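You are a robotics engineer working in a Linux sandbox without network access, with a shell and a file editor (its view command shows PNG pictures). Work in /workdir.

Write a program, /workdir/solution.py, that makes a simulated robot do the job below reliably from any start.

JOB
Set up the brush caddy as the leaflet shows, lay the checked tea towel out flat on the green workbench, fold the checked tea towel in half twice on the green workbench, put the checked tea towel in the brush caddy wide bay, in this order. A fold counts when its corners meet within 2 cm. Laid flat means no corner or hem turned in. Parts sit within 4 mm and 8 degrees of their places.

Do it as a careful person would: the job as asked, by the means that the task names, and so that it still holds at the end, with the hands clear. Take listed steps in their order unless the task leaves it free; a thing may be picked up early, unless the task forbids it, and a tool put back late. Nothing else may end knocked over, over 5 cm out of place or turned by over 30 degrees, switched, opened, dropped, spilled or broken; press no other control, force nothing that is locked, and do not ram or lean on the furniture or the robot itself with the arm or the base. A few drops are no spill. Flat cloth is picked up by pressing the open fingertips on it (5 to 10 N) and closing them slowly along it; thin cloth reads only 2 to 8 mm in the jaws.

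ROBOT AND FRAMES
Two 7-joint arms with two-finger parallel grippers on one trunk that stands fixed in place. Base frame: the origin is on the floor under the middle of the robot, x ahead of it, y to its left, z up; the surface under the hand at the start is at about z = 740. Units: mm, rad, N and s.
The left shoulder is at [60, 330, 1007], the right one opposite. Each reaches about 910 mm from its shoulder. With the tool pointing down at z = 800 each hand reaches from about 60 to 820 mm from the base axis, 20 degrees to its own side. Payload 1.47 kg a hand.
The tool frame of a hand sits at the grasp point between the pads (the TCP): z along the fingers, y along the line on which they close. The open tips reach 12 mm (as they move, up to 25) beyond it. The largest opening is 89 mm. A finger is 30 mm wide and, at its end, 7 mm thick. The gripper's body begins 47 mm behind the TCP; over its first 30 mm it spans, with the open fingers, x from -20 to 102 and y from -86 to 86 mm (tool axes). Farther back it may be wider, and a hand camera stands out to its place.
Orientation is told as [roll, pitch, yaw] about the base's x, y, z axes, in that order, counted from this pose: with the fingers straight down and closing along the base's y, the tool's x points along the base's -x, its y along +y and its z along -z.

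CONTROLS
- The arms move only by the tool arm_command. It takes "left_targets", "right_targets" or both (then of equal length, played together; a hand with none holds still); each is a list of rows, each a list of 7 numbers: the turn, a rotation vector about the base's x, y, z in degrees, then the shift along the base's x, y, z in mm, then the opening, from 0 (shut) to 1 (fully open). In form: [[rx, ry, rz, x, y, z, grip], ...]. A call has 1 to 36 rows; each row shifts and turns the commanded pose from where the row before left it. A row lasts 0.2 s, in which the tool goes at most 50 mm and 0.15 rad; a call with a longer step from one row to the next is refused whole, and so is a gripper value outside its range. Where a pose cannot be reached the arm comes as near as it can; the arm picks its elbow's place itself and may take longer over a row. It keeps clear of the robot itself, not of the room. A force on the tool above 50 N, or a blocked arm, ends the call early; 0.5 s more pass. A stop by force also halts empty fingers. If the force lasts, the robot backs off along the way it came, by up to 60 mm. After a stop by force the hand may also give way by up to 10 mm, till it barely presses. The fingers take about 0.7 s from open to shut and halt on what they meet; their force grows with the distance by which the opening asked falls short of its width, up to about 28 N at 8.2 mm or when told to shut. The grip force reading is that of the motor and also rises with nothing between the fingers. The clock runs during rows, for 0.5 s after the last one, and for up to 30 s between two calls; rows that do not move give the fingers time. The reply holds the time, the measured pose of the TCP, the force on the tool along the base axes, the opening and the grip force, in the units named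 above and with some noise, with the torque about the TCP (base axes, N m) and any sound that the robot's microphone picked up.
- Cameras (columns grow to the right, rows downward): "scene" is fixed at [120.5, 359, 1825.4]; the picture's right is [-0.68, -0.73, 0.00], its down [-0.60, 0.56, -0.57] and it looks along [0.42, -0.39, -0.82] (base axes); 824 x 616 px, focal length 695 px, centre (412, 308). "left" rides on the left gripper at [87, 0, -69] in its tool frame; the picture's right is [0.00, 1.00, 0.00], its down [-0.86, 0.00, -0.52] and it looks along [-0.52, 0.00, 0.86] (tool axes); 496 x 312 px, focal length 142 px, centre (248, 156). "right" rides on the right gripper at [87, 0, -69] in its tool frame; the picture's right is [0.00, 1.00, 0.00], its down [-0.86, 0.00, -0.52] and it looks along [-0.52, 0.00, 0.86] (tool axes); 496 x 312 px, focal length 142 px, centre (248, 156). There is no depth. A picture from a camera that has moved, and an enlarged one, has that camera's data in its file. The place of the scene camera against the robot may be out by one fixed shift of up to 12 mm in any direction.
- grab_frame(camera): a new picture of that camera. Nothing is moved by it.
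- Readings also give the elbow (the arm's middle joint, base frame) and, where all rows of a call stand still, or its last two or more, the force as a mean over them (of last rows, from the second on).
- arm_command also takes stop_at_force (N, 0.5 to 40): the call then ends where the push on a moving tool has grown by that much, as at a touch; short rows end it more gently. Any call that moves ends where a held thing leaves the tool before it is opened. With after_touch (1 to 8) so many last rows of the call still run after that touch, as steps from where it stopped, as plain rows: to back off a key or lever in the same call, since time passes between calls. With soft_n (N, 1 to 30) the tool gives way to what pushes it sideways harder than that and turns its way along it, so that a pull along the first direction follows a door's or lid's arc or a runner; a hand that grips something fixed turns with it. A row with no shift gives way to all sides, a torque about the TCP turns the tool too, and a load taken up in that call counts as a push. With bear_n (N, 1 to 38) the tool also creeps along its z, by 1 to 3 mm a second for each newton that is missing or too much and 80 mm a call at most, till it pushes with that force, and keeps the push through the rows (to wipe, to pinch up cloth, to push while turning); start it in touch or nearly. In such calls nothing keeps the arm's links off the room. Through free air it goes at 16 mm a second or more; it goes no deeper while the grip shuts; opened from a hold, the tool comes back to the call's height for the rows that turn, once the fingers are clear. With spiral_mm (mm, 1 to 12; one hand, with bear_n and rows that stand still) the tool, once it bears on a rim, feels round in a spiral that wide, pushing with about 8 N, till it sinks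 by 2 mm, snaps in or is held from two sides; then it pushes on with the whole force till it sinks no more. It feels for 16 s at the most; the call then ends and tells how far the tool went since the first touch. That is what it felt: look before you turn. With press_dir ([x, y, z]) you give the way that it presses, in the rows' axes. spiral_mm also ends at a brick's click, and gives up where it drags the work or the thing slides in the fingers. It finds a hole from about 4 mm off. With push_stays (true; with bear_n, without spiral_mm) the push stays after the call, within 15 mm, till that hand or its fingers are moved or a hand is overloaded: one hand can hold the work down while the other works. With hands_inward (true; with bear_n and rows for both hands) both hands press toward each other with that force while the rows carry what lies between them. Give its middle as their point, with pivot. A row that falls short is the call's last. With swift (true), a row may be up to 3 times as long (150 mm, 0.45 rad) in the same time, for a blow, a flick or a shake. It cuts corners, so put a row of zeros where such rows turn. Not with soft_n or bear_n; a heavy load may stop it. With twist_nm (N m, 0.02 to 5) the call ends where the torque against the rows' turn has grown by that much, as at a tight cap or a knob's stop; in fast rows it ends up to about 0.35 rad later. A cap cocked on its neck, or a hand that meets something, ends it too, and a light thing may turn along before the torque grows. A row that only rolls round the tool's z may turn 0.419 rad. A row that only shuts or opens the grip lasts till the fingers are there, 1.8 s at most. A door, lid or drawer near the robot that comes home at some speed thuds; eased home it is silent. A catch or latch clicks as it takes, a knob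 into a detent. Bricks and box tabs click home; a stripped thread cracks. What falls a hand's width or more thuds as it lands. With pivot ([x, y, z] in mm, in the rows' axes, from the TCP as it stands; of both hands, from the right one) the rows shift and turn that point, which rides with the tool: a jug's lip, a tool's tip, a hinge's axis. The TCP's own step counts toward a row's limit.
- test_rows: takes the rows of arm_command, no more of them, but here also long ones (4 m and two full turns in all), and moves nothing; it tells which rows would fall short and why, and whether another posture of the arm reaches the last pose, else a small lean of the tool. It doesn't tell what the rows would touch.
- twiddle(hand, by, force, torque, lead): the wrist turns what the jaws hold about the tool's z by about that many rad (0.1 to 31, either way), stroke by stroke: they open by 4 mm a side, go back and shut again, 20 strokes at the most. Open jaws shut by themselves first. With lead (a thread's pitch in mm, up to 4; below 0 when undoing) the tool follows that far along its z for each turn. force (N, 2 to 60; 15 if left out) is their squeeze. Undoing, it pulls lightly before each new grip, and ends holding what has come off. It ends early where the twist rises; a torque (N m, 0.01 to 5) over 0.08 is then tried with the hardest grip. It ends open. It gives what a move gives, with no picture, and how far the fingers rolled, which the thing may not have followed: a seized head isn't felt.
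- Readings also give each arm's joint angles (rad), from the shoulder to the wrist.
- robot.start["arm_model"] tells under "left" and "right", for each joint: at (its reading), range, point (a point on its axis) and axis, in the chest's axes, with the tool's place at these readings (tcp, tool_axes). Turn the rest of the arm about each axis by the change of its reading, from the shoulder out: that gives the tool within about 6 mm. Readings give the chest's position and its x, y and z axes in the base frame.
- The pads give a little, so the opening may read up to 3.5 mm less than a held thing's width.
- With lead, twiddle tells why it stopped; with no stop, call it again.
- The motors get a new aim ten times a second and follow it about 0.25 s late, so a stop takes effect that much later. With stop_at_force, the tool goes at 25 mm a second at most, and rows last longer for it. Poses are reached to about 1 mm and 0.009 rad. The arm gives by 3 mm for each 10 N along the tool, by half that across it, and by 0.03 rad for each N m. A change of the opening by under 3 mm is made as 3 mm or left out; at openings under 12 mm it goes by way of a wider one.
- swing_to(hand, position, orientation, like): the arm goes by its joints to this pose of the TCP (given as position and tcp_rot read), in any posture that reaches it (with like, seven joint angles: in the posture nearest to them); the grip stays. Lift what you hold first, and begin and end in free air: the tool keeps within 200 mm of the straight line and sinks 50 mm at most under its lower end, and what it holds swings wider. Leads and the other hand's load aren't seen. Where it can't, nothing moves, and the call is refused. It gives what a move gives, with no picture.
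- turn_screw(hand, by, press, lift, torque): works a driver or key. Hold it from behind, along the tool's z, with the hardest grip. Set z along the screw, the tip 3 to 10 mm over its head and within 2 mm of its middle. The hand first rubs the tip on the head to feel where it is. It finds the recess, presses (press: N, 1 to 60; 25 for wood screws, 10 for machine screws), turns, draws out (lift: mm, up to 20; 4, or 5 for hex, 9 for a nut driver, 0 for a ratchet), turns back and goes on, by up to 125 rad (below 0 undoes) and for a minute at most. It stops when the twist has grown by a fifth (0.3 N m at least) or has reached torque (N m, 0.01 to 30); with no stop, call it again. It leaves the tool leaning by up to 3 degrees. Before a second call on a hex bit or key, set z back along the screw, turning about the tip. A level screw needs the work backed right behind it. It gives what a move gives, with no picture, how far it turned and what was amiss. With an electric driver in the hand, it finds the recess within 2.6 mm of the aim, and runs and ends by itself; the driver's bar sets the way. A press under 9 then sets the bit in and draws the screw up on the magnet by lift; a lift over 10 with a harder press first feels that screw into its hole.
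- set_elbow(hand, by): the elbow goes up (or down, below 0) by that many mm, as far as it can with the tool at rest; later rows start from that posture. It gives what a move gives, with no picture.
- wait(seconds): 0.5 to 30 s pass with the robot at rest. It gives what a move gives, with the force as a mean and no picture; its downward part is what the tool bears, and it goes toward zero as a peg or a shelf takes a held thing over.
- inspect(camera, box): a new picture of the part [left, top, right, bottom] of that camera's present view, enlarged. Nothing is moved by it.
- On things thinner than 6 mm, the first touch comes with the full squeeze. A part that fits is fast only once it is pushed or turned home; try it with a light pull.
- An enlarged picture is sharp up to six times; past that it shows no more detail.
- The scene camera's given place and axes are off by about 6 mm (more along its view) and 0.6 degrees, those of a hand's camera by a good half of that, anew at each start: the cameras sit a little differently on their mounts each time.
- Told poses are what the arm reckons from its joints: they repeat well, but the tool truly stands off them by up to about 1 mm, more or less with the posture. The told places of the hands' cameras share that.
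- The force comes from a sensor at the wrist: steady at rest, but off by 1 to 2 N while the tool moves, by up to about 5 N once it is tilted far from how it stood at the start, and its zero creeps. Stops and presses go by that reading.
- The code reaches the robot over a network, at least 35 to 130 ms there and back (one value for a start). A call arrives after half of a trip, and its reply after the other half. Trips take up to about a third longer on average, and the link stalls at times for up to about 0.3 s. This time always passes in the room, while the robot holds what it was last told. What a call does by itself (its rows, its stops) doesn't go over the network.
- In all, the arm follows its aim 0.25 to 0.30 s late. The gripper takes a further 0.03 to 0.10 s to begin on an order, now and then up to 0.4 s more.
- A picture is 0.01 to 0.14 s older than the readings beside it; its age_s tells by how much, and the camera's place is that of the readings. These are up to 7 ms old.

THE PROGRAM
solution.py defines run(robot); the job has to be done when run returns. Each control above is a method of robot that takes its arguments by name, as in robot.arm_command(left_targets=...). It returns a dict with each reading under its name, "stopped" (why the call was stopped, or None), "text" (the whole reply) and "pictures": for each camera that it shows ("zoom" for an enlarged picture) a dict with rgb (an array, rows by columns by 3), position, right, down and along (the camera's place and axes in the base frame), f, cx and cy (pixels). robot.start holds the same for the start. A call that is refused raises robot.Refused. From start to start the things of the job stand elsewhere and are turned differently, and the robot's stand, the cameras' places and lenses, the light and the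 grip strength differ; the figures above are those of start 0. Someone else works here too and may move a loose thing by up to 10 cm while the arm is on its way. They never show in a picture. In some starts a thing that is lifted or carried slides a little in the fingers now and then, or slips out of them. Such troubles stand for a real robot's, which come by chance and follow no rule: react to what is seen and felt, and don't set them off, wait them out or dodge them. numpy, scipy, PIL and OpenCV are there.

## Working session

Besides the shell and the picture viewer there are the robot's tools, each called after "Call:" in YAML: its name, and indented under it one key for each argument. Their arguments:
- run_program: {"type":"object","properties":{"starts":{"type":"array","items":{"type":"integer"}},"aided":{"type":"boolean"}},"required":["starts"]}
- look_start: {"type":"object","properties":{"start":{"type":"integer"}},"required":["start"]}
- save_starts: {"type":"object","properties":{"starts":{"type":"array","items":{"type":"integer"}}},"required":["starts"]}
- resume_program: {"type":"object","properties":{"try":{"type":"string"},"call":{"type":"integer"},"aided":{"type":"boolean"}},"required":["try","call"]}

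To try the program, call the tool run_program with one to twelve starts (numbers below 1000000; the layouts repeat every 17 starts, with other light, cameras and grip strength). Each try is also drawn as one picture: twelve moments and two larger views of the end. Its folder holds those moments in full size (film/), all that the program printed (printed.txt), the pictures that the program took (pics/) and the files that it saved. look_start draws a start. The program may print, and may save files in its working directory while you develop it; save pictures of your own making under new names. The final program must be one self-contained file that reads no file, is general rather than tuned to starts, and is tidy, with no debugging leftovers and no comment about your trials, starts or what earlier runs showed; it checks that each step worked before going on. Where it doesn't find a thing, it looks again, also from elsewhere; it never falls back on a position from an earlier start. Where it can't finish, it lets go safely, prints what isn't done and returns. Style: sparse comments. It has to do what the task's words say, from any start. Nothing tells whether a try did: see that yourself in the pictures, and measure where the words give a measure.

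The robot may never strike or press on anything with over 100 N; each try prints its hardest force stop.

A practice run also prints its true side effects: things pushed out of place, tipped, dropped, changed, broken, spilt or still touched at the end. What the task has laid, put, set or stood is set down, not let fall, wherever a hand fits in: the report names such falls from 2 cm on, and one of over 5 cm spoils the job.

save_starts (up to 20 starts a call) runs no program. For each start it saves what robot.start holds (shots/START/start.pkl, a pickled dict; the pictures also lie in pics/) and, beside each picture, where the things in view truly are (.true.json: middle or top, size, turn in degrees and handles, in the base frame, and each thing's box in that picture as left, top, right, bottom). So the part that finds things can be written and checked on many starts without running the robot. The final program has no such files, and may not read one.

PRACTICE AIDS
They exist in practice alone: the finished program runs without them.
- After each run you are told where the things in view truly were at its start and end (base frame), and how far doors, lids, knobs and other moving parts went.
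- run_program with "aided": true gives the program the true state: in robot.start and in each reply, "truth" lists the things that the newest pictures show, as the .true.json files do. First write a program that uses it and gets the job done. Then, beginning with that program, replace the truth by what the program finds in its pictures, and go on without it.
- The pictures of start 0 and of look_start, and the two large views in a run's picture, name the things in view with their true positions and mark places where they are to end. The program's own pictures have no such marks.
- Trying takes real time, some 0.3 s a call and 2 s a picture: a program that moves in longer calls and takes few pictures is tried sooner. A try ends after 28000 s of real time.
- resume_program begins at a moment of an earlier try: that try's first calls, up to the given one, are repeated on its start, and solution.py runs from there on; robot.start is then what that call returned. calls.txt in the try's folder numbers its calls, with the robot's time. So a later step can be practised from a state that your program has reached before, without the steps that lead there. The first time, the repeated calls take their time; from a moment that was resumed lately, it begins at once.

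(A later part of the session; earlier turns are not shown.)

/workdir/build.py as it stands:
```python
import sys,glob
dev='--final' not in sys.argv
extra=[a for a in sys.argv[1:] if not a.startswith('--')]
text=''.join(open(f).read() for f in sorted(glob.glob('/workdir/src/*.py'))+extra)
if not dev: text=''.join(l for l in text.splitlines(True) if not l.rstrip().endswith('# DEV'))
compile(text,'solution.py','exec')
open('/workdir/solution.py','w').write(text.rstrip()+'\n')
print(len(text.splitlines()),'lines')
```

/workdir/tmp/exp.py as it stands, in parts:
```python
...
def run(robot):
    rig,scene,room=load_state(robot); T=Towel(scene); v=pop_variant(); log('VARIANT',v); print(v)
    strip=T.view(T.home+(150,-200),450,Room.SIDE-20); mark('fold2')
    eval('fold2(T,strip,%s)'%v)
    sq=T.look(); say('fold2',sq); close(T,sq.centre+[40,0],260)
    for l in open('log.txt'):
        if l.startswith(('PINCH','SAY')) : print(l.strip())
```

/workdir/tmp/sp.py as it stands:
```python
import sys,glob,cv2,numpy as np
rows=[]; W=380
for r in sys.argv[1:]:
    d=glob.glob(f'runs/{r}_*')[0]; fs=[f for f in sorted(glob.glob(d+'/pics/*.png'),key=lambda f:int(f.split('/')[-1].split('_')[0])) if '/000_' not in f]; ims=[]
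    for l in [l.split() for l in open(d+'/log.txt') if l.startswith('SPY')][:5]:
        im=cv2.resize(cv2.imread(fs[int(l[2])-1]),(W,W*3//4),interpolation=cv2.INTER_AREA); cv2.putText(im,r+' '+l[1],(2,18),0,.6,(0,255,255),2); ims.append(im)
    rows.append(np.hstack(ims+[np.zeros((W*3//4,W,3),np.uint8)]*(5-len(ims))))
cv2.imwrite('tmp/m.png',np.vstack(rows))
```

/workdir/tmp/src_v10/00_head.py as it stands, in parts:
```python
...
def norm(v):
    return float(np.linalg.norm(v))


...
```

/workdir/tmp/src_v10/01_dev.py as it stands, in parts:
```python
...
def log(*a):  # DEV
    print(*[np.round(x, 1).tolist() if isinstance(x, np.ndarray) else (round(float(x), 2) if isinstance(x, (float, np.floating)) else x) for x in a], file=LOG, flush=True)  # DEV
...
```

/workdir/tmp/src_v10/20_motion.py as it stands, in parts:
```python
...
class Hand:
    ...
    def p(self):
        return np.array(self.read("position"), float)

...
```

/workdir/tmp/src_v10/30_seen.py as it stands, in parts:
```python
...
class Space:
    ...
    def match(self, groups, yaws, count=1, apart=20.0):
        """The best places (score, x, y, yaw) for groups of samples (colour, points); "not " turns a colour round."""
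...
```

```bash
cd /workdir && grep -E "PINCH|SAY|SPY|VARIANT" runs/094*/log.txt; python3 tmp/sp.py 094; cat src/01_dev.py; cat src/75_spread.py
```

```text
VARIANT R=dict(opening=86,until=24,rise=6,steps=10),drop=22
PINCH left [416.6, -358.5, 750.4] 89.0 0 2.0 23.7
SPY gathered 6 [[293, -479, 741], [299, -479, 743], [542, -483, 745], [540, -483, 741]] 0.43 [6, 249, 247, 243, 241, 4] 2.0 23.6
PINCH right [414.7, -443.7, 748.1] 89.11 0 6.4 13.6
SPY shut 7 [[303, -485, 743], [318, -486, 743], [529, -488, 745], [528, -487, 741]] 0.4 [15, 226, 225, 211, 210, 4] 2.0 6.4
SPY quarters 8 [[386, -461, 759], [387, -457, 774], [403, -473, 763], [403, -464, 759]] 0.09 [16, 21, 17, 25, 23, 10] 2.0 5.2
SAY fold2 [163.0, 158.0] [155.0, 156.0, 164.0, 145.0] 0.26 [12, 14, 9, 15, 13, 6] [7, 9, 1, 5]
import time, pickle, json  # DEV
T0 = time.time()  # DEV
LOG = open("log.txt", "a")  # DEV
TRUTH = {}  # DEV
COUNT = [0]  # DEV
def log(*a):  # DEV
    print(*[np.round(x, 1).tolist() if isinstance(x, np.ndarray) else (round(float(x), 2) if isinstance(x, (float, np.floating)) else x) for x in a], file=LOG, flush=True)  # DEV
def log_reply(r, rows, options):  # DEV
    extra = [l for l in r["text"].split("\n") if not l.startswith(("left_", "right_", "chest", "clock", "head")) and "joints allow" not in l]  # DEV
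    for h in rows:  # DEV
        s = h.side  # DEV
        log("   .", r["clock"], "rt%d" % (time.time() - T0), s[0], len(rows[h]), r[s + "_position"], "y%.0f l%.0f j3 %.1f" % (split_pose(h.R)[1], np.degrees(norm(split_pose(h.R)[0])), h.q[2]), "F", r[s + "_wrist_force"], "g", r[s + "_opening"], r[s + "_grip_force"], options or "", " | ".join(extra)[:300])  # DEV
def note_truth(reply, data, camera, rig):  # DEV
    COUNT[0] += 1  # DEV
    if "truth" in reply:  # DEV
        TRUTH["all"] = reply["truth"]  # DEV
        for t in reply["truth"]: TRUTH[t["name"]] = t  # DEV
    with open("views.pkl", "ab") as f:  # DEV
        pickle.dump(dict(n=COUNT[0], camera=camera, data={k: v for k, v in data.items() if k != "rgb"}, truth=reply.get("truth"), clock=rig.reply["clock"], tag=TRUTH.get("tag"), mount=rig.hands[camera].lens.error.copy() if camera in rig.hands else None, state={k: v for k, v in rig.reply.items() if k.startswith(("left_", "right_"))}), f)  # DEV
def true_towel():  # DEV
    t = TRUTH.get("checked tea towel")  # DEV
    if t is None: return None, 0  # DEV
    C = np.array(t["own_corners"])  # DEV
    log("TOWEL", C.astype(int).tolist(), t["lies_open"], t["top_z"], np.linalg.norm(C - np.roll(C, -1, 0), axis=1).round())  # DEV
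    return C, t["lies_open"]  # DEV
def draw_cloth(cl, C=None, label="", marks=()):  # DEV
    im = np.uint8(cl.plan.rgb[..., ::-1]).copy(); px = lambda xy: tuple(int(round(a)) for a in (cl.plan.origin - xy[:2])[::-1])  # DEV
    if cl.found:  # DEV
        for p in cl.outline[::4]: cv2.circle(im, px(p), 0, (0, 0, 0), 1)  # DEV
        for c in cl.corners:  # DEV
            for h in c.hems: cv2.line(im, px(c.tip), px(c.tip + h * 28), (0, 255, 0) if c.score > -0.3 else (0, 128, 255), 1)  # DEV
            cv2.putText(im, "%.1f" % c.score, px(c.tip - c.inward * 22 + [-5, 15]), 0, 0.6, (0, 255, 255), 2)  # DEV
    if C is not None:  # DEV
        for k, c in enumerate(C): cv2.circle(im, px(c), 4, (0, 0, 255), 1); cv2.putText(im, str(k), px(c + [0, -5, 0]), 0, 0.6, (0, 0, 255), 2)  # DEV
    for m in marks: cv2.drawMarker(im, px(m), (255, 0, 255), 0, 14, 2)  # DEV
    cv2.putText(im, label, (5, im.shape[0] - 8), 0, 0.7, (0, 255, 255), 2)  # DEV
    return im  # DEV
SHOTS = [0]  # DEV
def note_cloth(cl, label=""):  # DEV
    C, o = true_towel(); SHOTS[0] += 1  # DEV
    cv2.imwrite("plan%02d.png" % SHOTS[0], np.uint8(cl.plan.rgb[..., ::-1])); json.dump(dict(origin=cl.plan.origin.tolist(), truth=TRUTH.get("checked tea towel"), label=TRUTH.get("label", "")), open("plan%02d.json" % SHOTS[0], "w"))  # DEV
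    cv2.imwrite("top%02d.png" % SHOTS[0], draw_cloth(cl, C, "%s %.2f %s" % (TRUTH.get("label", ""), o, label + (" a%.2f" % cl.share if cl.found else ""))))  # DEV
def true_miss(thing):  # DEV
    same = [t for t in TRUTH.get("all") or [] if t["name"].replace(" stencil", "").replace("caddy handle", "handle") == thing.name]  # DEV
    c = thing.centre + (45 * UP if thing.name == "handle" else 0)  # DEV
    if not same: return "?"  # DEV
    t = min(same, key=lambda t: norm(c - t["centre"]))  # DEV
    return "miss %s tilt %s yaw %s" % (np.round(c - t["centre"], 1).tolist(), t.get("tilt"), t.get("yaw"))  # DEV
def note(**k):  # DEV
    with open("notes.pkl", "ab") as f: pickle.dump(dict(n=COUNT[0], **{a: (b.__dict__ if hasattr(b, "__dict__") else b) for a, b in k.items()}), f)  # DEV
def which():  # DEV
    import os  # DEV
    return int(os.getcwd().split("start")[-1])  # DEV
def save_state(scene, room):  # DEV
    d = dict(lens={s: h.lens.__dict__ for s, h in scene.rig.hands.items()}, front=scene.front, left_edge=scene.left_edge, moved=room.moved, things={n: getattr(scene, n) and getattr(scene, n).__dict__ for n in ("caddy", "board", "leaflet")}, calls=None)  # DEV
    pickle.dump(d, open("/workdir/tmp/state_%d.pkl" % which(), "wb")); log("SAVED at clock", scene.rig.reply["clock"])  # DEV
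def load_state(robot):  # DEV
    d = pickle.load(open("/workdir/tmp/state_%d.pkl" % which(), "rb")); rig = Rig(robot); scene = Scene(rig); room = Room(scene)  # DEV
    for s, h in rig.hands.items(): h.lens.__dict__.update(d["lens"][s])  # DEV
    scene.front, scene.left_edge, room.moved, scene.calibrated, scene.surveys = d["front"], d["left_edge"], d["moved"], set(rig.hands.values()), 1  # DEV
    for n, kind in (("caddy", Caddy), ("board", Board), ("leaflet", Leaflet)):  # DEV
        t = d["things"][n]; setattr(scene, n, t and kind(*t["xy"], t["yaw"], t["rise"]))  # DEV
    return rig, scene, room  # DEV
def mark(name):  # DEV
    log("MARK", name); TRUTH["label"] = name  # DEV
def spy(T, label, p=None, half=150):  # DEV
    if "scene" not in TRUTH: TRUTH["scene"] = T.rig.picture("scene")  # DEV
    u = np.clip(TRUTH["scene"].project(np.array(T.right.p + [0, 60, -100] if p is None else p, float)), [half, half * .75], [824 - half, 616 - half * .75]); T.rig.picture("scene", [u[0] - half, u[1] - half * .75, u[0] + half, u[1] + half * .75])  # DEV
    t = TRUTH.get("checked tea towel")  # DEV
    if t is None: return  # DEV
    C = np.array(t["own_corners"]); log("SPY", label, COUNT[0], C.astype(int).tolist(), t["lies_open"], np.linalg.norm(C[:, None] - C, axis=-1)[np.triu_indices(4, 1)].round().astype(int).tolist(), T.left.opening, T.right.opening)  # DEV
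def guard(fn):  # DEV
    def run(robot):  # DEV
        try: fn(robot)  # DEV
        except Exception as e:  # DEV
            import traceback  # DEV
            print("FAILED", repr(e)); log("FAILED", repr(e)); log(traceback.format_exc())  # DEV
    return run  # DEV
def close(T, xy, h=230):  # DEV
    if "checked tea towel" not in TRUTH: return  # DEV
    hand = T.right; T.rise(hand, 150); eye = at(xy, BENCH + h); hand.travel(*hand.leaning(*eye_at(eye, tool(180, -13)), eye)); TRUTH["tag"] = "close"  # DEV
    zoom(hand, at(xy, BENCH) + grid([-90, 90], [-100, 100], 0), 5); TRUTH["tag"] = ""; true_towel()  # DEV
def say(label, cl):  # DEV
    t = TRUTH.get("checked tea towel"); seen = (np.array(cl.box()[2:]).round(), cl.sides().round()) if cl.found else ()  # DEV
    if t is None: return log("SAY", label, *seen)  # DEV
    C = np.array(t["own_corners"]); D = np.linalg.norm(C[:, None] - C, axis=-1)[np.triu_indices(4, 1)]  # DEV
    log("SAY", label, *seen, t["lies_open"], D.round().astype(int).tolist(), (C[:, 2] - 740).round().astype(int).tolist())  # DEV
UNTIL, AGAIN = 950, 330  # DEV
# ---------------------------------------------------------------- laying the towel flat

PATIENCE = 3600


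class Spreading(Handling):
    turned_hem = None

    def in_left_reach(self, xy):
        return norm(xy - self.left.chain.shoulder[:2]) < 790

    def draw_out(self, ends):
        """Draws the ends of the heap apart; if the left hand cannot do its part, the right one brings it nearer."""
        length = norm(ends[0].tip - ends[1].tip)
        hands = (self.left, self.right) if self.in_left_reach(ends[0].tip) and length > 170 else (self.right,)
        tracks = {}
        for hand, end, aside, inward in zip(hands, ends, (0, min(length + 110, 380)), (-90, 90)):
            start, goal = end.tip + 12 * end.inward, self.home + [110, -5 - aside]
            yaw, swing = facing(hand, start, heading(end.inward)), np.clip(wrap(inward - heading(end.inward)), -45, 45)
            tracks[hand] = [(start + s * (goal - start), tool(yaw + s * swing)) for s in np.linspace(0, 1, 16)]
        self.rub(tracks, 35)
        return len(hands) == 2

    def hang(self, grips, most):
        span = min(norm(self.left.tip - self.right.tip), most - 60)
        self.lift(self.pair(grips, span, 110, 325))
        span = self.stretch(grips, most)
        self.shake(self.left, self.right)
        spy(self, "hung")  # DEV
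        return span

    def pull_open(self, cloth):
        """Lifts the towel by one layer of its near right corner, shakes it out and lays it down lengthwise."""
        hand, (tip, inward) = self.right, cloth.point(direction(225))
        self.pinch_hem(hand, tip, *squared(inward), inset=(24, 48), force=4)
        poses = [hand.tip_pose(at(self.home + [110, -aside], BENCH + height), tool(90))
                 for aside, height in ((110, 150), (110, 420), (30, 390), (330, 60), (350, 15))]
        hand.move(hand.leaning(hand.p + 80 * UP, hand.R, hand.p), *poses[:2], speed=30)
        self.shake(hand)
        hand.move(*poses[2:], speed=30)
        self.release(hand)

    def lay(self, span):
        """Lays down the towel that hangs from one hem."""
        far = min(280, self.back - 50 - self.home[0])
        self.draw_on((tool(90), tool(90)), span, 325, ((far, 45, 5), (far - 10, 22, 5), (far - 28, 9, 5)))
        self.release(self.right, self.left, smooth=True)
        self.park_left()

    def unfurl(self, ends):
        """Hangs the towel from two ends; tells whether they span a diagonal.

        If so, it is laid down as a triangle and taken by the corner that lies on top.
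        """
        left, right = self.left, self.right
        self.pinch_corner(right, ends[1], 25)
        if ends[0].score > -0.3:
            self.pinch_hem(left, ends[0].tip, *sorted(ends[0].hems, key=lambda hem: -hem[0]))
        else:
            self.pinch_corner(left, ends[0], 25)
        grips = tool(120), tool(90)
        span = self.hang(grips, 430)
        diagonal = span > 310
        if diagonal:
            far = min(300, self.back - 45 - self.home[0])
            self.rig.together(*[self.pair(grips, span - 6, *stop)
                                for stop in ((far, 230), (far - 105, 165), (far - 255, 42), (far - 280, 12))])
            self.release(right)
            corner = self.look((170, -260), 340).apex(left.tip[:2])
            self.pinch_hem(right, corner.tip, *sorted(corner.hems, key=lambda hem: -hem[1]), inset=(10, 22), force=4)
            mark("open")  # DEV
            span = self.hang((tool(90), tool(90)), 340)
        self.lay(span)
        return diagonal

    def rehang(self, right, left):
        """Hangs the towel from the corners of its far hem and lays it down anew."""
        self.pinch_hem(self.right, right.tip, *right.hems)
        self.pinch_hem(self.left, left.tip, *left.hems[::-1])
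        self.lay(self.hang((tool(90), tool(90)), 340))

    def stroke(self, hand, corner, tip, inward):
        """Where a hand begins and ends when it drags a corner to a new tip and direction."""
        start, end = corner.tip + 34 * corner.inward, tip + 34 * inward
        yaws = sorted((heading(corner.inward) + side for side in (-90, 90)), key=lambda yaw: abs(wrap(yaw - hand.bearing(start) + 180)))
        R = self.stance(hand, [start, end, end - 24 * inward], yaws, 48)
        goal = turn(UP, np.clip(wrap(heading(inward) - heading(corner.inward)), -40, 40)) @ R
        return start, R, end, goal if hand.reaches(at(end - 24 * inward, LOW), goal) else R, inward

    def smooth(self, strokes):
        """Drags corners to their places and strokes them out: one finger holds the cloth while the other opens."""
        for hand, (start, R, *_) in strokes.items():
            self.hover(hand, start, R, 0)
            self.touch(hand, start, R, 25)
        n = max(len(hand.path((at(end, hand.p[2]), R), speed=10, spin=5)) for hand, (_, _, end, R, _) in strokes.items())
        rows = {}
        for hand, (_, _, end, R, inward) in strokes.items():
            rows[hand] = [hand.row()] + [hand.row(at(end - hand.p[:2], 0) / n, np.degrees(rotvec(R @ hand.R.T)) / n)] * n
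            outward = -at(unit(R[:2, 1]), 0) * np.sign(R[:2, 1] @ inward)
            for hand.grip, rest in zip(range(8, 49, 8), (0, 0, 6, 0, 4, 2)):
                rows[hand] += [hand.row(4 * outward)] + [hand.row()] * rest
        self.rig.play(rows, bear_n=4, press_dir=DOWN)
        self.rig.play({hand: self.withdrawal(hand) for hand in strokes})
        self.park_left()

    def smooth_hem(self, cloth, far):
        """Draws the far or the near hem out to the towel's full size."""
        corners, (ahead, aside) = cloth.four(), cloth.axes
        ends, others, out = (corners[::3], corners[1:3], ahead) if far else (corners[1:3], corners[::3], -ahead)
        depth = max(np.mean([c.tip @ out for c in others]) + LENGTH, *(c.tip @ out for c in ends)) + 4
        if far:
            depth += max(self.home[0] - 10 - np.mean([c.tip[0] for c in others]), 0)
        middle, jobs = np.mean([c.tip @ aside for c in corners]), []
        for corner, side in zip(ends, (aside, -aside)):
            goal = depth * out + max(middle * (side @ aside) + WIDTH / 2 + 7, corner.tip @ side) * side
            goal[0] = np.clip(goal[0], min(corner.tip[0], max(self.scene.front + 10, 240)),
                              max(corner.tip[0], min(self.back - 35, self.home[0] + 335)))
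            jobs.append((corner, goal, -unit(side + out)))
            log("SMOOTH", far, corner.tip, goal, corner.score)  # DEV
        strokes = []
        try:
            strokes.append({self.right: self.stroke(self.right, *jobs[1]), self.left: self.stroke(self.left, *jobs[0])})
        except Failed:
            for job in jobs:
                with contextlib.suppress(Failed):
                    strokes.append({self.right: self.stroke(self.right, *job)})
        for stroke in strokes:
            self.smooth(stroke)

    def corner_heights(self, cloth):
        """How far the four corners stand above the bench, from their shift in a second view."""
        other, heights = self.look((150, 30), 400), []
        for a, b in zip(cloth.four(), other.four()):
            slant = (a.tip - other.plan.eye[:2]) / (other.plan.eye[2] - BENCH) - (a.tip - cloth.plan.eye[:2]) / (cloth.plan.eye[2] - BENCH)
            heights.append((b.tip - a.tip) @ slant / max(slant @ slant, 0.1))
        log("HEIGHTS", np.array(heights), [c.score for c in other.four()], np.array([c.tip for c in cloth.four()]))  # DEV
        return np.array(heights) - np.sort(heights)[:2].mean() + 4

    def improve(self, cloth, done):
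        """Takes the next step toward a flat towel and returns its name."""
        last, flaws = done[-1], cloth.flaws()
        smoothed = sum(1 for _ in itertools.takewhile(lambda step: step in ("far", "near"), done[::-1]))
        if (last == "fold" and cloth.share < 0.65) or (last == "hang" and cloth.share < 0.5) or done[-3:] == ["failed"] * 3:
            mark("pull")  # DEV
            self.pull_open(cloth)
            return "draw"
        if last in ("fold", "unfurl", "hang", "rehang", "far", "near", "press") and cloth.share > (0.72, 0.72, 0.8, 0.8, 0.96, np.inf)[smoothed]:
            if smoothed < 2 or flaws.max() < 3.5:
                far = smoothed % 2 == 0 if smoothed < 2 or cloth.share < 0.94 else flaws[::3].sum() > flaws[1:3].sum()
                mark("far" if far else "near")  # DEV
                self.smooth_hem(cloth, far)
                return "far" if far else "near"
        stuck = cloth.share < 0.75 and [step for step in done if step != "turn"][-2:] == ["rehang"] * 2
        favoured = self.turned_hem if last == "turn" else np.array([0, -0.1 if "rehang" in done[-5:] else 0.1])
        hem = cloth.cleanest_hem(favoured) if cloth.share > 0.5 and not stuck else None
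        if hem and done[-3:] != ["turn"] * 3:
            angle = wrap(90 - heading(hem[1].tip - hem[0].tip))
            log("HEM", hem[0].tip, hem[0].score, hem[1].tip, hem[1].score, angle)  # DEV
            if abs(angle) < 30 and self.in_left_reach(hem[1].tip) and last != "failed":
                mark("rehang")  # DEV
                self.rehang(*hem)
                return "rehang"
            mark("turn")  # DEV
            self.turned_hem = direction(90 - angle + np.clip(angle, -100, 100))
            self.turn_round(cloth, np.clip(angle, -100, 100), np.minimum(self.home + [140, -150], 425))
            return "turn"
        ends = cloth.ends()
        log("ENDS", *[v for c in ends for v in (c.tip, c.score)])  # DEV
        if last != "draw" or not self.in_left_reach(ends[0].tip):
            mark("draw")  # DEV
            return "draw" if self.draw_out(ends) else "fetch"
        mark("tri")  # DEV
        return "unfurl" if self.unfurl(ends) else "hang"

    def spread(self, state):
        """Returns the towel as seen lying flat; state is "heap" or "fold"."""
        done = [state]
        while self.rig.reply["clock"] < PATIENCE:
            cloth = self.look()
            log("FOUR", cloth.share, cloth.flaws(), done[-1])  # DEV
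            if self.rig.reply["clock"] > TRUTH.get("until", 1e9): break  # DEV
            try:
                if not cloth.is_flat(done.count("rehang")):
                    done.append(self.improve(cloth, done))
                    continue
                heights = self.corner_heights(cloth)
                if heights.max() < 13 + 2 * done.count("press"):
                    return cloth
                mark("press")  # DEV
                done.append("press")
                self.smooth_hem(cloth, heights.argmax() in (0, 3))
            except Failed as trouble:
                log("TROUBLE", trouble)  # DEV
                print(f"Looking again: {trouble}.")
                done.append("failed")
                self.let_go()
        raise Failed("the towel does not lie flat")
```

View /workdir/tmp/m.png

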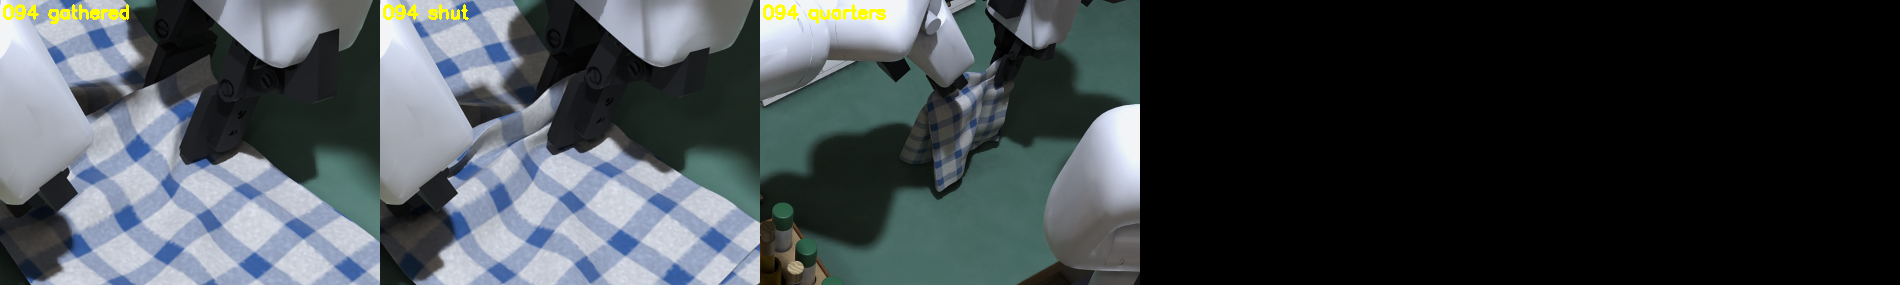

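```bash
cd /workdir && sed -i 's/; close(T,sq.centre+\[40,0\],260)//' tmp/exp.py && cat > tmp/queue.txt <<'EOF'
L=dict(opening=86,until=24,rise=6,steps=10),R=dict(opening=86,until=24,rise=6,steps=10)
R=dict(opening=86,until=24,rise=6,steps=10),drop=22,off=(5,3)
R=dict(opening=86,until=24,rise=6,steps=10),drop=22,off=(-5,-3)
EOF
python3 build.py && cat tmp/exp.py >> solution.py; grep -E "SAY|JUDGE" runs/089_start87/log.txt
```

```text
2611 lines
SAY flat [320.0, 297.0] [295.0, 317.0, 291.0, 317.0] 1.0 [292, 432, 314, 317, 430, 294] [1, 1, 3, 1]
SAY fold1 [321.0, 154.0] [149.0, 321.0, 147.0, 315.0] 0.5 [4, 320, 317, 317, 314, 5] [1, 3, 5, 1]
SAY spin [322.0, 152.0] [317.0, 149.0, 322.0, 145.0] 0.5 [5, 320, 318, 316, 314, 5] [1, 3, 5, 1]
SAY fold2 [170.0, 162.0] [153.0, 163.0, 174.0, 151.0] 0.28 [17, 25, 17, 12, 8, 9] [9, 8, 1, 5]
JUDGE 10.76 13.29 -7.49 -0.86
SAY flat [312.0, 302.0] [303.0, 293.0, 309.0, 299.0] 0.97 [296, 433, 313, 307, 421, 292] [1, 7, 1, 2]
SAY fold1 [303.0, 162.0] [157.0, 302.0, 159.0, 296.0] 0.51 [298, 301, 6, 6, 293, 296] [1, 1, 6, 3]
SAY spin [303.0, 160.0] [299.0, 157.0, 301.0, 156.0] 0.5 [299, 301, 6, 4, 294, 296] [1, 1, 5, 3]
SAY fold2 [164.0, 154.0] [151.0, 163.0, 153.0, 155.0] 0.26 [2, 7, 8, 7, 9, 12] [2, 3, 8, 1]
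JUDGE 2.61 1.4 -0.33 -5.08
SAY before [164.0, 154.0] [151.0, 163.0, 153.0, 156.0] 0.26 [2, 7, 8, 7, 9, 12] [2, 3, 8, 1]
SAY stowed [162.0, 151.0] [145.0, 162.0, 132.0, 158.0] 0.24 [4, 13, 19, 9, 22, 27] [9, 9, 15, 9]
```

Call:
resume_program:
  try: "089_start87"
  call: 454
  aided: true

```text
start 87: the program ran to its end; ended at 770 s after 43 calls; force stops 0; side effects: none; picture: runs/096_start87/film.png
truly, at the start (base frame, mm): brush caddy middle [332.0, -84.0, 760.0], turned -94.0 degrees; caddy handle middle [583.0, -126.0, 791.0], turned -88.0 degrees; red tube middle [491.0, -3.0, 783.0], turned -88.0 degrees; red stencil brush middle [546.0, -51.0, 811.0], turned -88.0 degrees; paste stick middle [515.0, -102.0, 787.0], turned -134.0 degrees; yellow tube middle [492.0, -53.0, 783.0], turned -88.0 degrees; yellow stencil brush middle [543.0, 49.0, 811.0], turned -88.0 degrees; paste stick middle [506.0, -157.0, 787.0], turned -88.0 degrees; blue tube middle [647.0, 35.0, 754.0], turned -89.0 degrees; blue stencil brush middle [545.0, -1.0, 811.0], turned -88.0 degrees; paste stick middle [473.0, -315.0, 781.0], turned -117.0 degrees; checked tea towel middle [397.0, -476.0, 761.0], its own corners [[375.0, -360.0, 741.0], [356.0, -478.0, 741.0], [386.0, -593.0, 741.0], [409.0, -405.0, 761.0]], 20% lying open; green workbench top [598.0, -348.0, 740.0], turned -90.0 degrees; brush caddy wide bay top [336.0, -29.0, 748.0], turned -94.0 degrees; small yellow t-shirt middle [469.0, 387.0, 772.0], its own corners (two of the hem, then the upper outer ends) [[378.0, 357.0, 746.0], [465.0, 349.0, 742.0], [543.0, 316.0, 743.0], [437.0, 482.0, 741.0]], the middle of its top edge [558.0, 433.0, 747.0], 23% lying open; brush board middle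 [533.0, -76.0, 758.0], turned -88.0 degrees
truly, at the end (base frame, mm): brush caddy middle [332.0, 21.0, 760.0], turned -94.0 degrees; caddy handle middle [329.0, -25.0, 793.0], turned 176.0 degrees; red tube middle [387.0, -58.0, 785.0], turned 47.0 degrees; red stencil brush middle [386.0, -60.0, 827.0], turned -89.0 degrees; paste stick middle [264.0, -99.0, 789.0], turned -150.0 degrees; yellow tube middle [328.0, -55.0, 785.0], turned 1.0 degrees; yellow stencil brush middle [328.0, -54.0, 827.0], turned -118.0 degrees; paste stick middle [324.0, -104.0, 789.0], turned -118.0 degrees; blue tube middle [267.0, -50.0, 785.0], turned -79.0 degrees; blue stencil brush middle [268.0, -50.0, 827.0], turned -104.0 degrees; paste stick middle [383.0, -109.0, 789.0], turned 168.0 degrees; checked tea towel middle [368.0, -400.0, 745.0], its own corners [[278.0, -455.0, 748.0], [306.0, -466.0, 749.0], [303.0, -478.0, 741.0], [301.0, -477.0, 745.0]], 25% lying open; green workbench top [598.0, -348.0, 740.0], turned -90.0 degrees; brush caddy wide bay top [336.0, 76.0, 748.0], turned -94.0 degrees; brush board middle [531.0, 13.0, 758.0], turned -88.0 degrees
L=dict(opening=86,until=24,rise=6,steps=10),R=dict(opening=86,until=24,rise=6,steps=10)
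PINCH left [419.5, -357.5, 749.7] 89.27 0 4.8 27.9
PINCH right [414.9, -443.7, 748.3] 88.96 0 10.4 27.0
SAY fold2 [170.0, 161.0] [139.0, 158.0, 177.0, 148.0] 0.25 [30, 35, 32, 15, 13, 5] [8, 9, 1, 5]
```

Call:
resume_program:
  try: "089_start87"
  call: 454
  aided: true

```text
start 87: the program ran to its end; ended at 768 s after 43 calls; force stops 0; side effects: none; picture: runs/097_start87/film.png
truly, at the start (base frame, mm): brush caddy middle [332.0, -84.0, 760.0], turned -94.0 degrees; caddy handle middle [583.0, -126.0, 791.0], turned -88.0 degrees; red tube middle [491.0, -3.0, 783.0], turned -88.0 degrees; red stencil brush middle [546.0, -51.0, 811.0], turned -88.0 degrees; paste stick middle [515.0, -102.0, 787.0], turned -134.0 degrees; yellow tube middle [492.0, -53.0, 783.0], turned -88.0 degrees; yellow stencil brush middle [543.0, 49.0, 811.0], turned -88.0 degrees; paste stick middle [506.0, -157.0, 787.0], turned -88.0 degrees; blue tube middle [647.0, 35.0, 754.0], turned -89.0 degrees; blue stencil brush middle [545.0, -1.0, 811.0], turned -88.0 degrees; paste stick middle [473.0, -315.0, 781.0], turned -117.0 degrees; checked tea towel middle [397.0, -476.0, 761.0], its own corners [[375.0, -360.0, 741.0], [356.0, -478.0, 741.0], [386.0, -593.0, 741.0], [409.0, -405.0, 761.0]], 20% lying open; green workbench top [598.0, -348.0, 740.0], turned -90.0 degrees; brush caddy wide bay top [336.0, -29.0, 748.0], turned -94.0 degrees; small yellow t-shirt middle [469.0, 387.0, 772.0], its own corners (two of the hem, then the upper outer ends) [[378.0, 357.0, 746.0], [465.0, 349.0, 742.0], [543.0, 316.0, 743.0], [437.0, 482.0, 741.0]], the middle of its top edge [558.0, 433.0, 747.0], 23% lying open; brush board middle [533.0, -76.0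, 758.0], turned -88.0 degrees
truly, at the end (base frame, mm): brush caddy middle [332.0, 21.0, 760.0], turned -94.0 degrees; caddy handle middle [329.0, -25.0, 793.0], turned 176.0 degrees; red tube middle [387.0, -58.0, 785.0], turned 47.0 degrees; red stencil brush middle [386.0, -60.0, 827.0], turned -89.0 degrees; paste stick middle [264.0, -99.0, 789.0], turned -150.0 degrees; yellow tube middle [328.0, -55.0, 785.0], turned 1.0 degrees; yellow stencil brush middle [328.0, -54.0, 827.0], turned -118.0 degrees; paste stick middle [324.0, -104.0, 789.0], turned -118.0 degrees; blue tube middle [267.0, -50.0, 785.0], turned -79.0 degrees; blue stencil brush middle [268.0, -50.0, 827.0], turned -104.0 degrees; paste stick middle [383.0, -109.0, 789.0], turned 168.0 degrees; checked tea towel middle [339.0, -389.0, 746.0], its own corners [[242.0, -444.0, 747.0], [264.0, -459.0, 744.0], [281.0, -466.0, 742.0], [245.0, -433.0, 741.0]], 27% lying open; green workbench top [598.0, -348.0, 740.0], turned -90.0 degrees; brush caddy wide bay top [336.0, 76.0, 748.0], turned -94.0 degrees; brush board middle [531.0, 13.0, 758.0], turned -88.0 degrees
R=dict(opening=86,until=24,rise=6,steps=10),drop=22,off=(5,3)
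PINCH left [424.0, -358.1, 750.6] 88.8 0 9.6 22.9
PINCH right [420.0, -441.8, 747.4] 89.05 0 9.6 28.1
SAY fold2 [174.0, 160.0] [161.0, 158.0, 173.0, 148.0] 0.27 [27, 45, 13, 18, 32, 49] [7, 4, 2, 1]
```

Call:
resume_program:
  try: "089_start87"
  call: 454
  aided: true

```text
start 87: the program ran to its end; ended at 777 s after 43 calls; force stops 0; side effects: none; picture: runs/098_start87/film.png
truly, at the start (base frame, mm): brush caddy middle [332.0, -84.0, 760.0], turned -94.0 degrees; caddy handle middle [583.0, -126.0, 791.0], turned -88.0 degrees; red tube middle [491.0, -3.0, 783.0], turned -88.0 degrees; red stencil brush middle [546.0, -51.0, 811.0], turned -88.0 degrees; paste stick middle [515.0, -102.0, 787.0], turned -134.0 degrees; yellow tube middle [492.0, -53.0, 783.0], turned -88.0 degrees; yellow stencil brush middle [543.0, 49.0, 811.0], turned -88.0 degrees; paste stick middle [506.0, -157.0, 787.0], turned -88.0 degrees; blue tube middle [647.0, 35.0, 754.0], turned -89.0 degrees; blue stencil brush middle [545.0, -1.0, 811.0], turned -88.0 degrees; paste stick middle [473.0, -315.0, 781.0], turned -117.0 degrees; checked tea towel middle [397.0, -476.0, 761.0], its own corners [[375.0, -360.0, 741.0], [356.0, -478.0, 741.0], [386.0, -593.0, 741.0], [409.0, -405.0, 761.0]], 20% lying open; green workbench top [598.0, -348.0, 740.0], turned -90.0 degrees; brush caddy wide bay top [336.0, -29.0, 748.0], turned -94.0 degrees; small yellow t-shirt middle [469.0, 387.0, 772.0], its own corners (two of the hem, then the upper outer ends) [[378.0, 357.0, 746.0], [465.0, 349.0, 742.0], [543.0, 316.0, 743.0], [437.0, 482.0, 741.0]], the middle of its top edge [558.0, 433.0, 747.0], 23% lying open; brush board middle [533.0, -76.0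, 758.0], turned -88.0 degrees
truly, at the end (base frame, mm): brush caddy middle [332.0, 21.0, 760.0], turned -94.0 degrees; caddy handle middle [329.0, -25.0, 793.0], turned 176.0 degrees; red tube middle [387.0, -58.0, 785.0], turned 47.0 degrees; red stencil brush middle [386.0, -60.0, 827.0], turned -89.0 degrees; paste stick middle [264.0, -99.0, 789.0], turned -150.0 degrees; yellow tube middle [328.0, -55.0, 785.0], turned 1.0 degrees; yellow stencil brush middle [328.0, -54.0, 827.0], turned -118.0 degrees; paste stick middle [324.0, -104.0, 789.0], turned -118.0 degrees; blue tube middle [267.0, -50.0, 785.0], turned -79.0 degrees; blue stencil brush middle [268.0, -50.0, 827.0], turned -104.0 degrees; paste stick middle [383.0, -109.0, 789.0], turned 168.0 degrees; checked tea towel middle [349.0, -392.0, 744.0], its own corners [[268.0, -452.0, 748.0], [281.0, -457.0, 749.0], [274.0, -468.0, 741.0], [272.0, -468.0, 745.0]], 26% lying open; green workbench top [598.0, -348.0, 740.0], turned -90.0 degrees; brush caddy wide bay top [336.0, 76.0, 748.0], turned -94.0 degrees; brush board middle [531.0, 13.0, 758.0], turned -88.0 degrees
R=dict(opening=86,until=24,rise=6,steps=10),drop=22,off=(-5,-3)
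PINCH left [411.1, -358.7, 750.0] 88.95 0 7.6 3.1
PINCH right [410.5, -446.8, 746.2] 89.26 0 6.0 15.0
SAY fold2 [163.0, 163.0] [157.0, 164.0, 161.0, 146.0] 0.26 [14, 18, 17, 15, 15, 4] [8, 9, 1, 5]
```

```bash
cd /workdir && grep -E "PINCH|SPY" runs/09[678]*/log.txt | cut -c1-220; python3 tmp/sp.py 096 097 098; cat tmp/sp.py
```

```text
runs/096_start87/log.txt:PINCH left [419.5, -357.5, 749.7] 89.27 0 4.8 27.9
runs/096_start87/log.txt:SPY gathered 6 [[294, -463, 741], [300, -464, 743], [540, -472, 745], [537, -471, 741]] 0.39 [6, 246, 243, 240, 237, 5] 4.8 23.6
runs/096_start87/log.txt:PINCH right [414.9, -443.7, 748.3] 88.96 0 10.4 27.0
runs/096_start87/log.txt:SPY shut 7 [[293, -463, 742], [307, -467, 743], [537, -474, 746], [536, -473, 741]] 0.38 [15, 244, 243, 230, 229, 5] 4.8 10.4
runs/096_start87/log.txt:SPY quarters 8 [[374, -448, 765], [379, -458, 795], [401, -474, 785], [398, -469, 781]] 0.09 [32, 42, 36, 29, 26, 7] 4.8 9.6
runs/097_start87/log.txt:PINCH left [424.0, -358.1, 750.6] 88.8 0 9.6 22.9
runs/097_start87/log.txt:SPY gathered 6 [[295, -486, 742], [300, -486, 743], [537, -485, 745], [536, -485, 741]] 0.42 [5, 242, 241, 237, 236, 4] 9.6 24.4
runs/097_start87/log.txt:PINCH right [420.0, -441.8, 747.4] 89.05 0 9.6 28.1
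runs/097_start87/log.txt:SPY shut 7 [[294, -486, 743], [304, -487, 743], [523, -492, 746], [536, -485, 741]] 0.42 [10, 229, 242, 219, 232, 16] 9.6 9.6
runs/097_start87/log.txt:SPY quarters 8 [[366, -450, 743], [377, -469, 759], [398, -469, 772], [393, -438, 741]] 0.08 [27, 47, 30, 25, 39, 44] 9.6 9.6
runs/098_start87/log.txt:PINCH left [411.1, -358.7, 750.0] 88.95 0 7.6 3.1
runs/098_start87/log.txt:SPY gathered 6 [[297, -481, 743], [305, -481, 744], [540, -484, 746], [540, -484, 741]] 0.41 [8, 243, 243, 235, 235, 5] 2.8 24.0
runs/098_start87/log.txt:PINCH right [410.5, -446.8, 746.2] 89.26 0 6.0 15.0
runs/098_start87/log.txt:SPY shut 7 [[296, -480, 743], [311, -481, 743], [524, -492, 746], [525, -491, 741]] 0.4 [15, 228, 229, 213, 214, 5] 2.8 6.0
runs/098_start87/log.txt:SPY quarters 8 [[389, -456, 758], [389, -462, 774], [401, -471, 763], [401, -468, 760]] 0.07 [17, 20, 17, 19, 19, 4] 2.8 6.0
import sys,glob,cv2,numpy as np
rows=[]; W=380
for r in sys.argv[1:]:
    d=glob.glob(f'runs/{r}_*')[0]; fs=[f for f in sorted(glob.glob(d+'/pics/*.png'),key=lambda f:int(f.split('/')[-1].split('_')[0])) if '/000_' not in f]; ims=[]
    for l in [l.split() for l in open(d+'/log.txt') if l.startswith('SPY')][:5]:
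        im=cv2.resize(cv2.imread(fs[int(l[2])-1]),(W,W*3//4),interpolation=cv2.INTER_AREA); cv2.putText(im,r+' '+l[1],(2,18),0,.6,(0,255,255),2); ims.append(im)
    rows.append(np.hstack(ims+[np.zeros((W*3//4,W,3),np.uint8)]*(5-len(ims))))
cv2.imwrite('tmp/m.png',np.vstack(rows))
```

View /workdir/tmp/m.png

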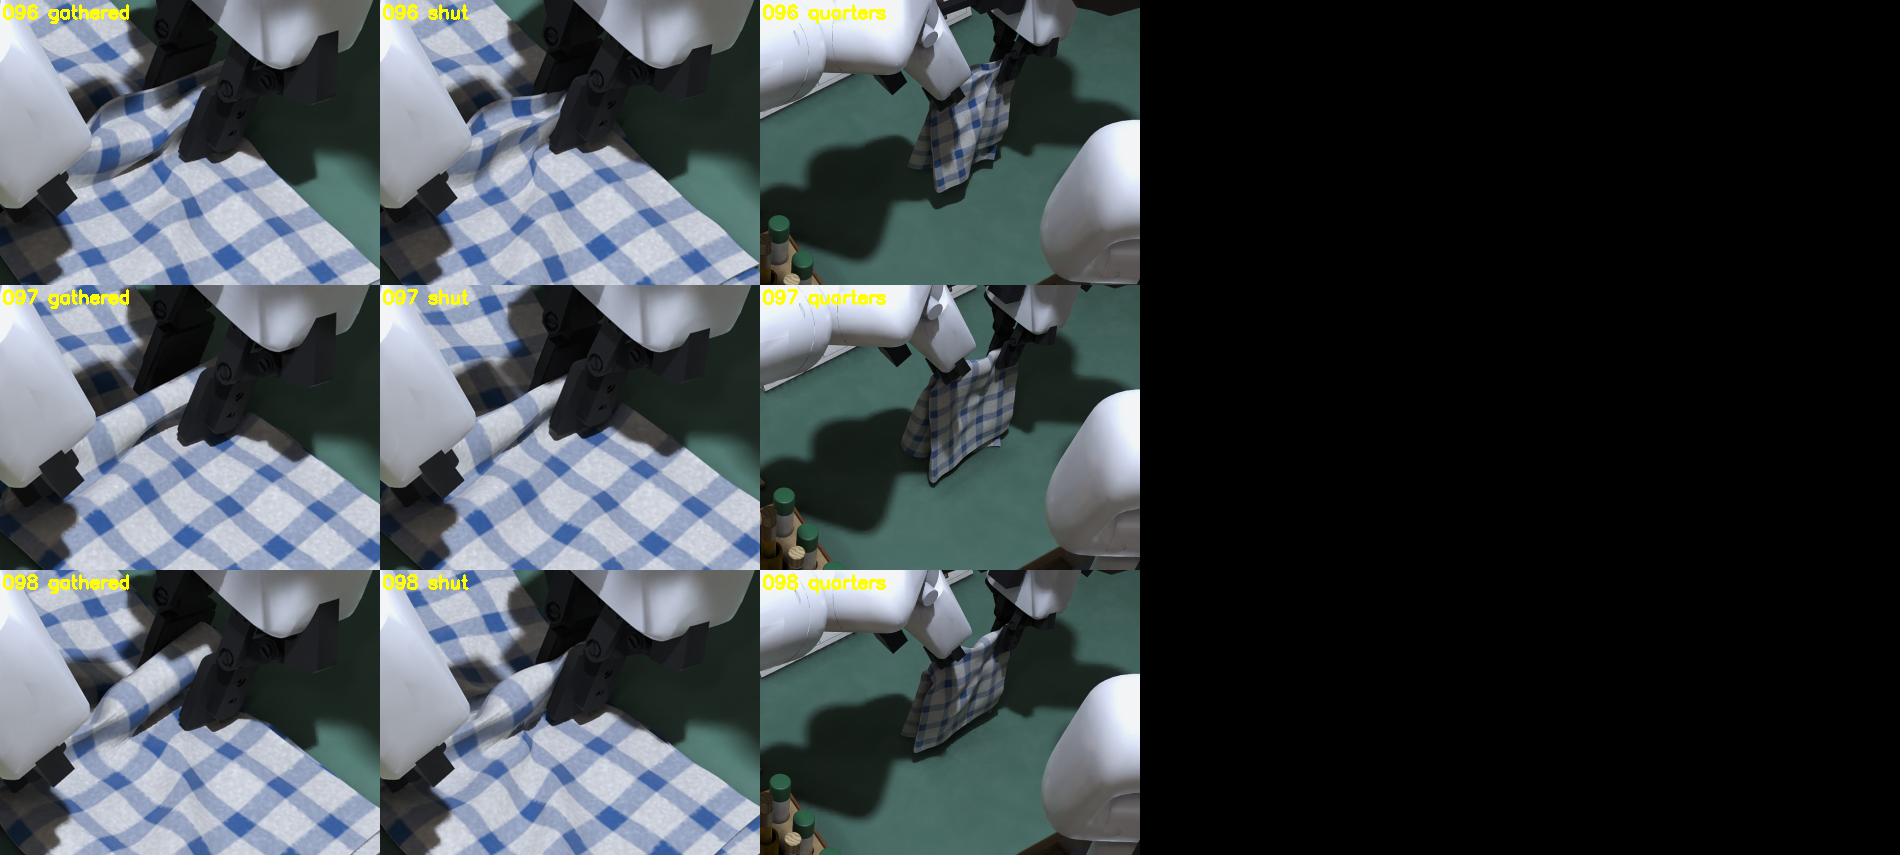

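```bash
cd /workdir && cat > tmp/f3.py <<'EOF'
import sys,glob,re,ast,numpy as np
rows=[]
for r in sys.argv[1:]:
  for d in sorted(glob.glob(f'runs/{r}_*')):
    try: L=[l.rstrip('\n') for l in open(d+'/log.txt') if not l.startswith('   .')]
    except: continue
    for i,l in enumerate(L):
        if l.startswith('MARK fold2'):
            tw=[x for x in L[:i] if x.startswith('TOWEL')]
            if not tw: continue
            C=np.array(ast.literal_eval(re.match(r'TOWEL (\[\[.*?\]\])',tw[-1]).group(1)),float)+0.5*np.sign(np.array(ast.literal_eval(re.match(r'TOWEL (\[\[.*?\]\])',tw[-1]).group(1))))
            o=np.argsort(C[:,0]); near,far=C[o[:2]],C[o[2:]]
            ax=(far.mean(0)-near.mean(0))[:2]; ln=np.linalg.norm(ax); ax/=ln; mid=C.mean(0)[:2]; side=np.array([-ax[1],ax[0]])
            top=[near[np.argmax(near[:,2])],far[np.argmax(far[:,2])]]; bot=[near[np.argmin(near[:,2])],far[np.argmin(far[:,2])]]
            tm,bm=np.mean(top,0)[:2],np.mean(bot,0)[:2]
            P=[];res=None
            for x in L[i+1:]:
                if x.startswith('PINCH'):
                    m=re.match(r'PINCH (\w+) (\[.*?\]) (\S+) (\S+) (\S+) (\S+)',x); p=np.array(ast.literal_eval(m.group(2)))
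                    P.append((m.group(1),(p[:2]-tm)@ax,(p[:2]-bm)@ax,(p[:2]-tm)@side,(p[:2]-bm)@side,float(m.group(5)),float(m.group(6))))
                if x.startswith('SAY fold2'):
                    res=re.findall(r'\[[^\[\]]*\]',x); break
                if x.startswith(('MARK','TROUBLE')): break
            R=[p for p in P if p[0]=='right']; Lf=[p for p in P if p[0]=='left']
            if R and Lf: rows.append((R[0][1],'%s len%3d  L off %4.1f jaw %s | R off top %4.1f bot %4.1f in top %4.1f bot %4.1f jaw %s -> %s'%(d[5:],ln,Lf[0][1],[p[5] for p in Lf],*R[0][1:5],[p[5] for p in R],res and max(ast.literal_eval(res[2])) if res and len(res)>2 else None)))
for _,s in sorted(rows): print(s)
EOF
ls runs | cut -d_ -f1 | uniq -c | tail -32 | tr '\n' ' '; echo; python3 tmp/f3.py 08{0..9} 09{0..8}
```

```text
      1 067       1 068       1 069       1 070       1 071       1 072       1 073       1 074       1 075       1 076      12 077       1 078      12 079       1 080       1 081       1 082       1 083       1 084       1 085       1 086      12 087      12 088      12 089       1 090       1 091       1 092       1 093       1 094       1 095       1 096       1 097       1 098 
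088_start78 len307  L off -13.3 jaw [5.6] | R off top -11.9 bot -1.9 in top 25.1 bot 25.4 jaw [9.9] -> 200
098_start87 len317  L off -7.7 jaw [7.6] | R off top -6.5 bot -3.5 in top 25.6 bot 24.1 jaw [6.0] -> 18
088_start83 len288  L off -7.4 jaw [5.6] | R off top -6.2 bot  1.1 in top 24.0 bot 29.3 jaw [2.4, 5.2] -> 28
088_start69 len296  L off -4.2 jaw [4.8] | R off top -4.2 bot  3.9 in top 30.9 bot 29.6 jaw [5.2] -> 15
089_start92 len296  L off -6.3 jaw [2.5] | R off top -4.2 bot  2.8 in top 27.1 bot 29.2 jaw [3.1] -> 20
087_start7 len296  L off -2.2 jaw [3.5] | R off top -3.3 bot -0.3 in top 29.7 bot 30.3 jaw [8.0] -> None
088_start73 len317  L off -3.4 jaw [2.1] | R off top -3.1 bot  2.9 in top 30.8 bot 28.9 jaw [6.1] -> 11
089_start87 len317  L off -1.8 jaw [2.0] | R off top -2.9 bot  0.1 in top 29.2 bot 27.8 jaw [9.6, 4.0] -> 25
084_start0 len314  L off -6.1 jaw [3.1] | R off top -2.7 bot -0.2 in top 31.0 bot 30.9 jaw [4.1] -> None
085_start0 len314  L off -5.7 jaw [7.2] | R off top -2.7 bot -0.2 in top 31.0 bot 30.9 jaw [3.6] -> None
089_start94 len318  L off -1.1 jaw [6.0] | R off top -2.6 bot  0.3 in top 27.6 bot 28.6 jaw [9.2, 4.4] -> 42
082_start0 len314  L off -6.1 jaw [3.6] | R off top -2.6 bot -0.1 in top 30.7 bot 30.6 jaw [7.2] -> None
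086_start0 len314  L off -4.9 jaw [7.7] | R off top -2.6 bot -0.1 in top 30.9 bot 30.8 jaw [4.1] -> None
092_start87 len317  L off -1.4 jaw [2.4] | R off top -2.5 bot  0.5 in top 29.0 bot 27.5 jaw [10.0] -> 131
087_start1 len296  L off -5.9 jaw [5.2] | R off top -2.4 bot  0.5 in top 27.4 bot 30.5 jaw [2.4, 3.2] -> None
094_start87 len317  L off -2.2 jaw [2.0] | R off top -2.4 bot  0.6 in top 28.8 bot 27.3 jaw [6.4] -> 15
088_start74 len317  L off -2.9 jaw [5.5] | R off top -2.4 bot -0.4 in top 29.2 bot 29.2 jaw [8.1] -> 15
093_start87 len317  L off -1.9 jaw [2.8] | R off top -2.2 bot  0.8 in top 29.0 bot 27.5 jaw [44.0] -> None
096_start87 len317  L off  0.6 jaw [4.8] | R off top -2.2 bot  0.8 in top 28.8 bot 27.3 jaw [10.4] -> 35
095_start87 len317  L off -2.6 jaw [7.2] | R off top -1.6 bot  1.4 in top 29.2 bot 27.7 jaw [5.2] -> 57
087_start12 len315  L off -2.1 jaw [5.2] | R off top -1.3 bot  0.7 in top 27.0 bot 26.5 jaw [6.4] -> None
089_start101 len296  L off  2.9 jaw [4.1] | R off top -0.4 bot -2.9 in top 28.2 bot 28.2 jaw [2.4, 3.5] -> 58
088_start68 len313  L off  1.6 jaw [5.5] | R off top -0.2 bot -2.6 in top 33.1 bot 30.6 jaw [8.8] -> 46
088_start79 len316  L off  0.9 jaw [8.1] | R off top -0.1 bot -2.6 in top 29.2 bot 28.6 jaw [4.0] -> 18
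088_start71 len317  L off  0.7 jaw [3.5] | R off top  0.1 bot  2.1 in top 30.3 bot 28.9 jaw [7.5] -> 21
089_start97 len315  L off  0.9 jaw [3.0] | R off top  0.2 bot  2.2 in top 31.3 bot 28.8 jaw [4.2] -> 11
089_start89 len317  L off -1.0 jaw [7.1] | R off top  0.5 bot -3.0 in top 28.8 bot 28.3 jaw [9.9, 3.7] -> 35
089_start87 len297  L off  0.2 jaw [3.6] | R off top  0.6 bot -2.9 in top 27.3 bot 28.8 jaw [4.4] -> 12
089_start93 len314  L off -0.4 jaw [2.9] | R off top  1.4 bot -0.6 in top 29.1 bot 30.1 jaw [10.1, 4.3] -> 18
089_start95 len313  L off  3.2 jaw [6.8] | R off top  1.9 bot  2.9 in top 29.8 bot 29.4 jaw [7.2] -> 38
097_start87 len317  L off  5.2 jaw [9.6] | R off top  2.9 bot  5.9 in top 30.8 bot 29.3 jaw [9.6] -> 49
089_start100 len313  L off  5.1 jaw [5.9] | R off top  3.5 bot -4.5 in top 26.9 bot 29.4 jaw [4.5] -> 19
089_start85 len295  L off  6.0 jaw [2.1] | R off top  7.7 bot -10.4 in top 16.9 bot 25.8 jaw [3.3] -> 43
087_start10 len 57  L off 53.0 jaw [6.4] | R off top 36.0 bot 22.7 in top -129.5 bot -287.0 jaw [9.0] -> None
087_start5 len318  L off -133.3 jaw [2.4] | R off top 124.8 bot 128.3 in top 68.4 bot 68.0 jaw [2.4, 4.0] -> None
087_start8 len315  L off -131.7 jaw [1.9] | R off top 126.0 bot 127.6 in top 71.1 bot 68.8 jaw [2.4, 4.0] -> None
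087_start11 len316  L off -133.3 jaw [5.9] | R off top 126.7 bot 132.0 in top 72.4 bot 71.0 jaw [2.2, 4.1] -> None
```

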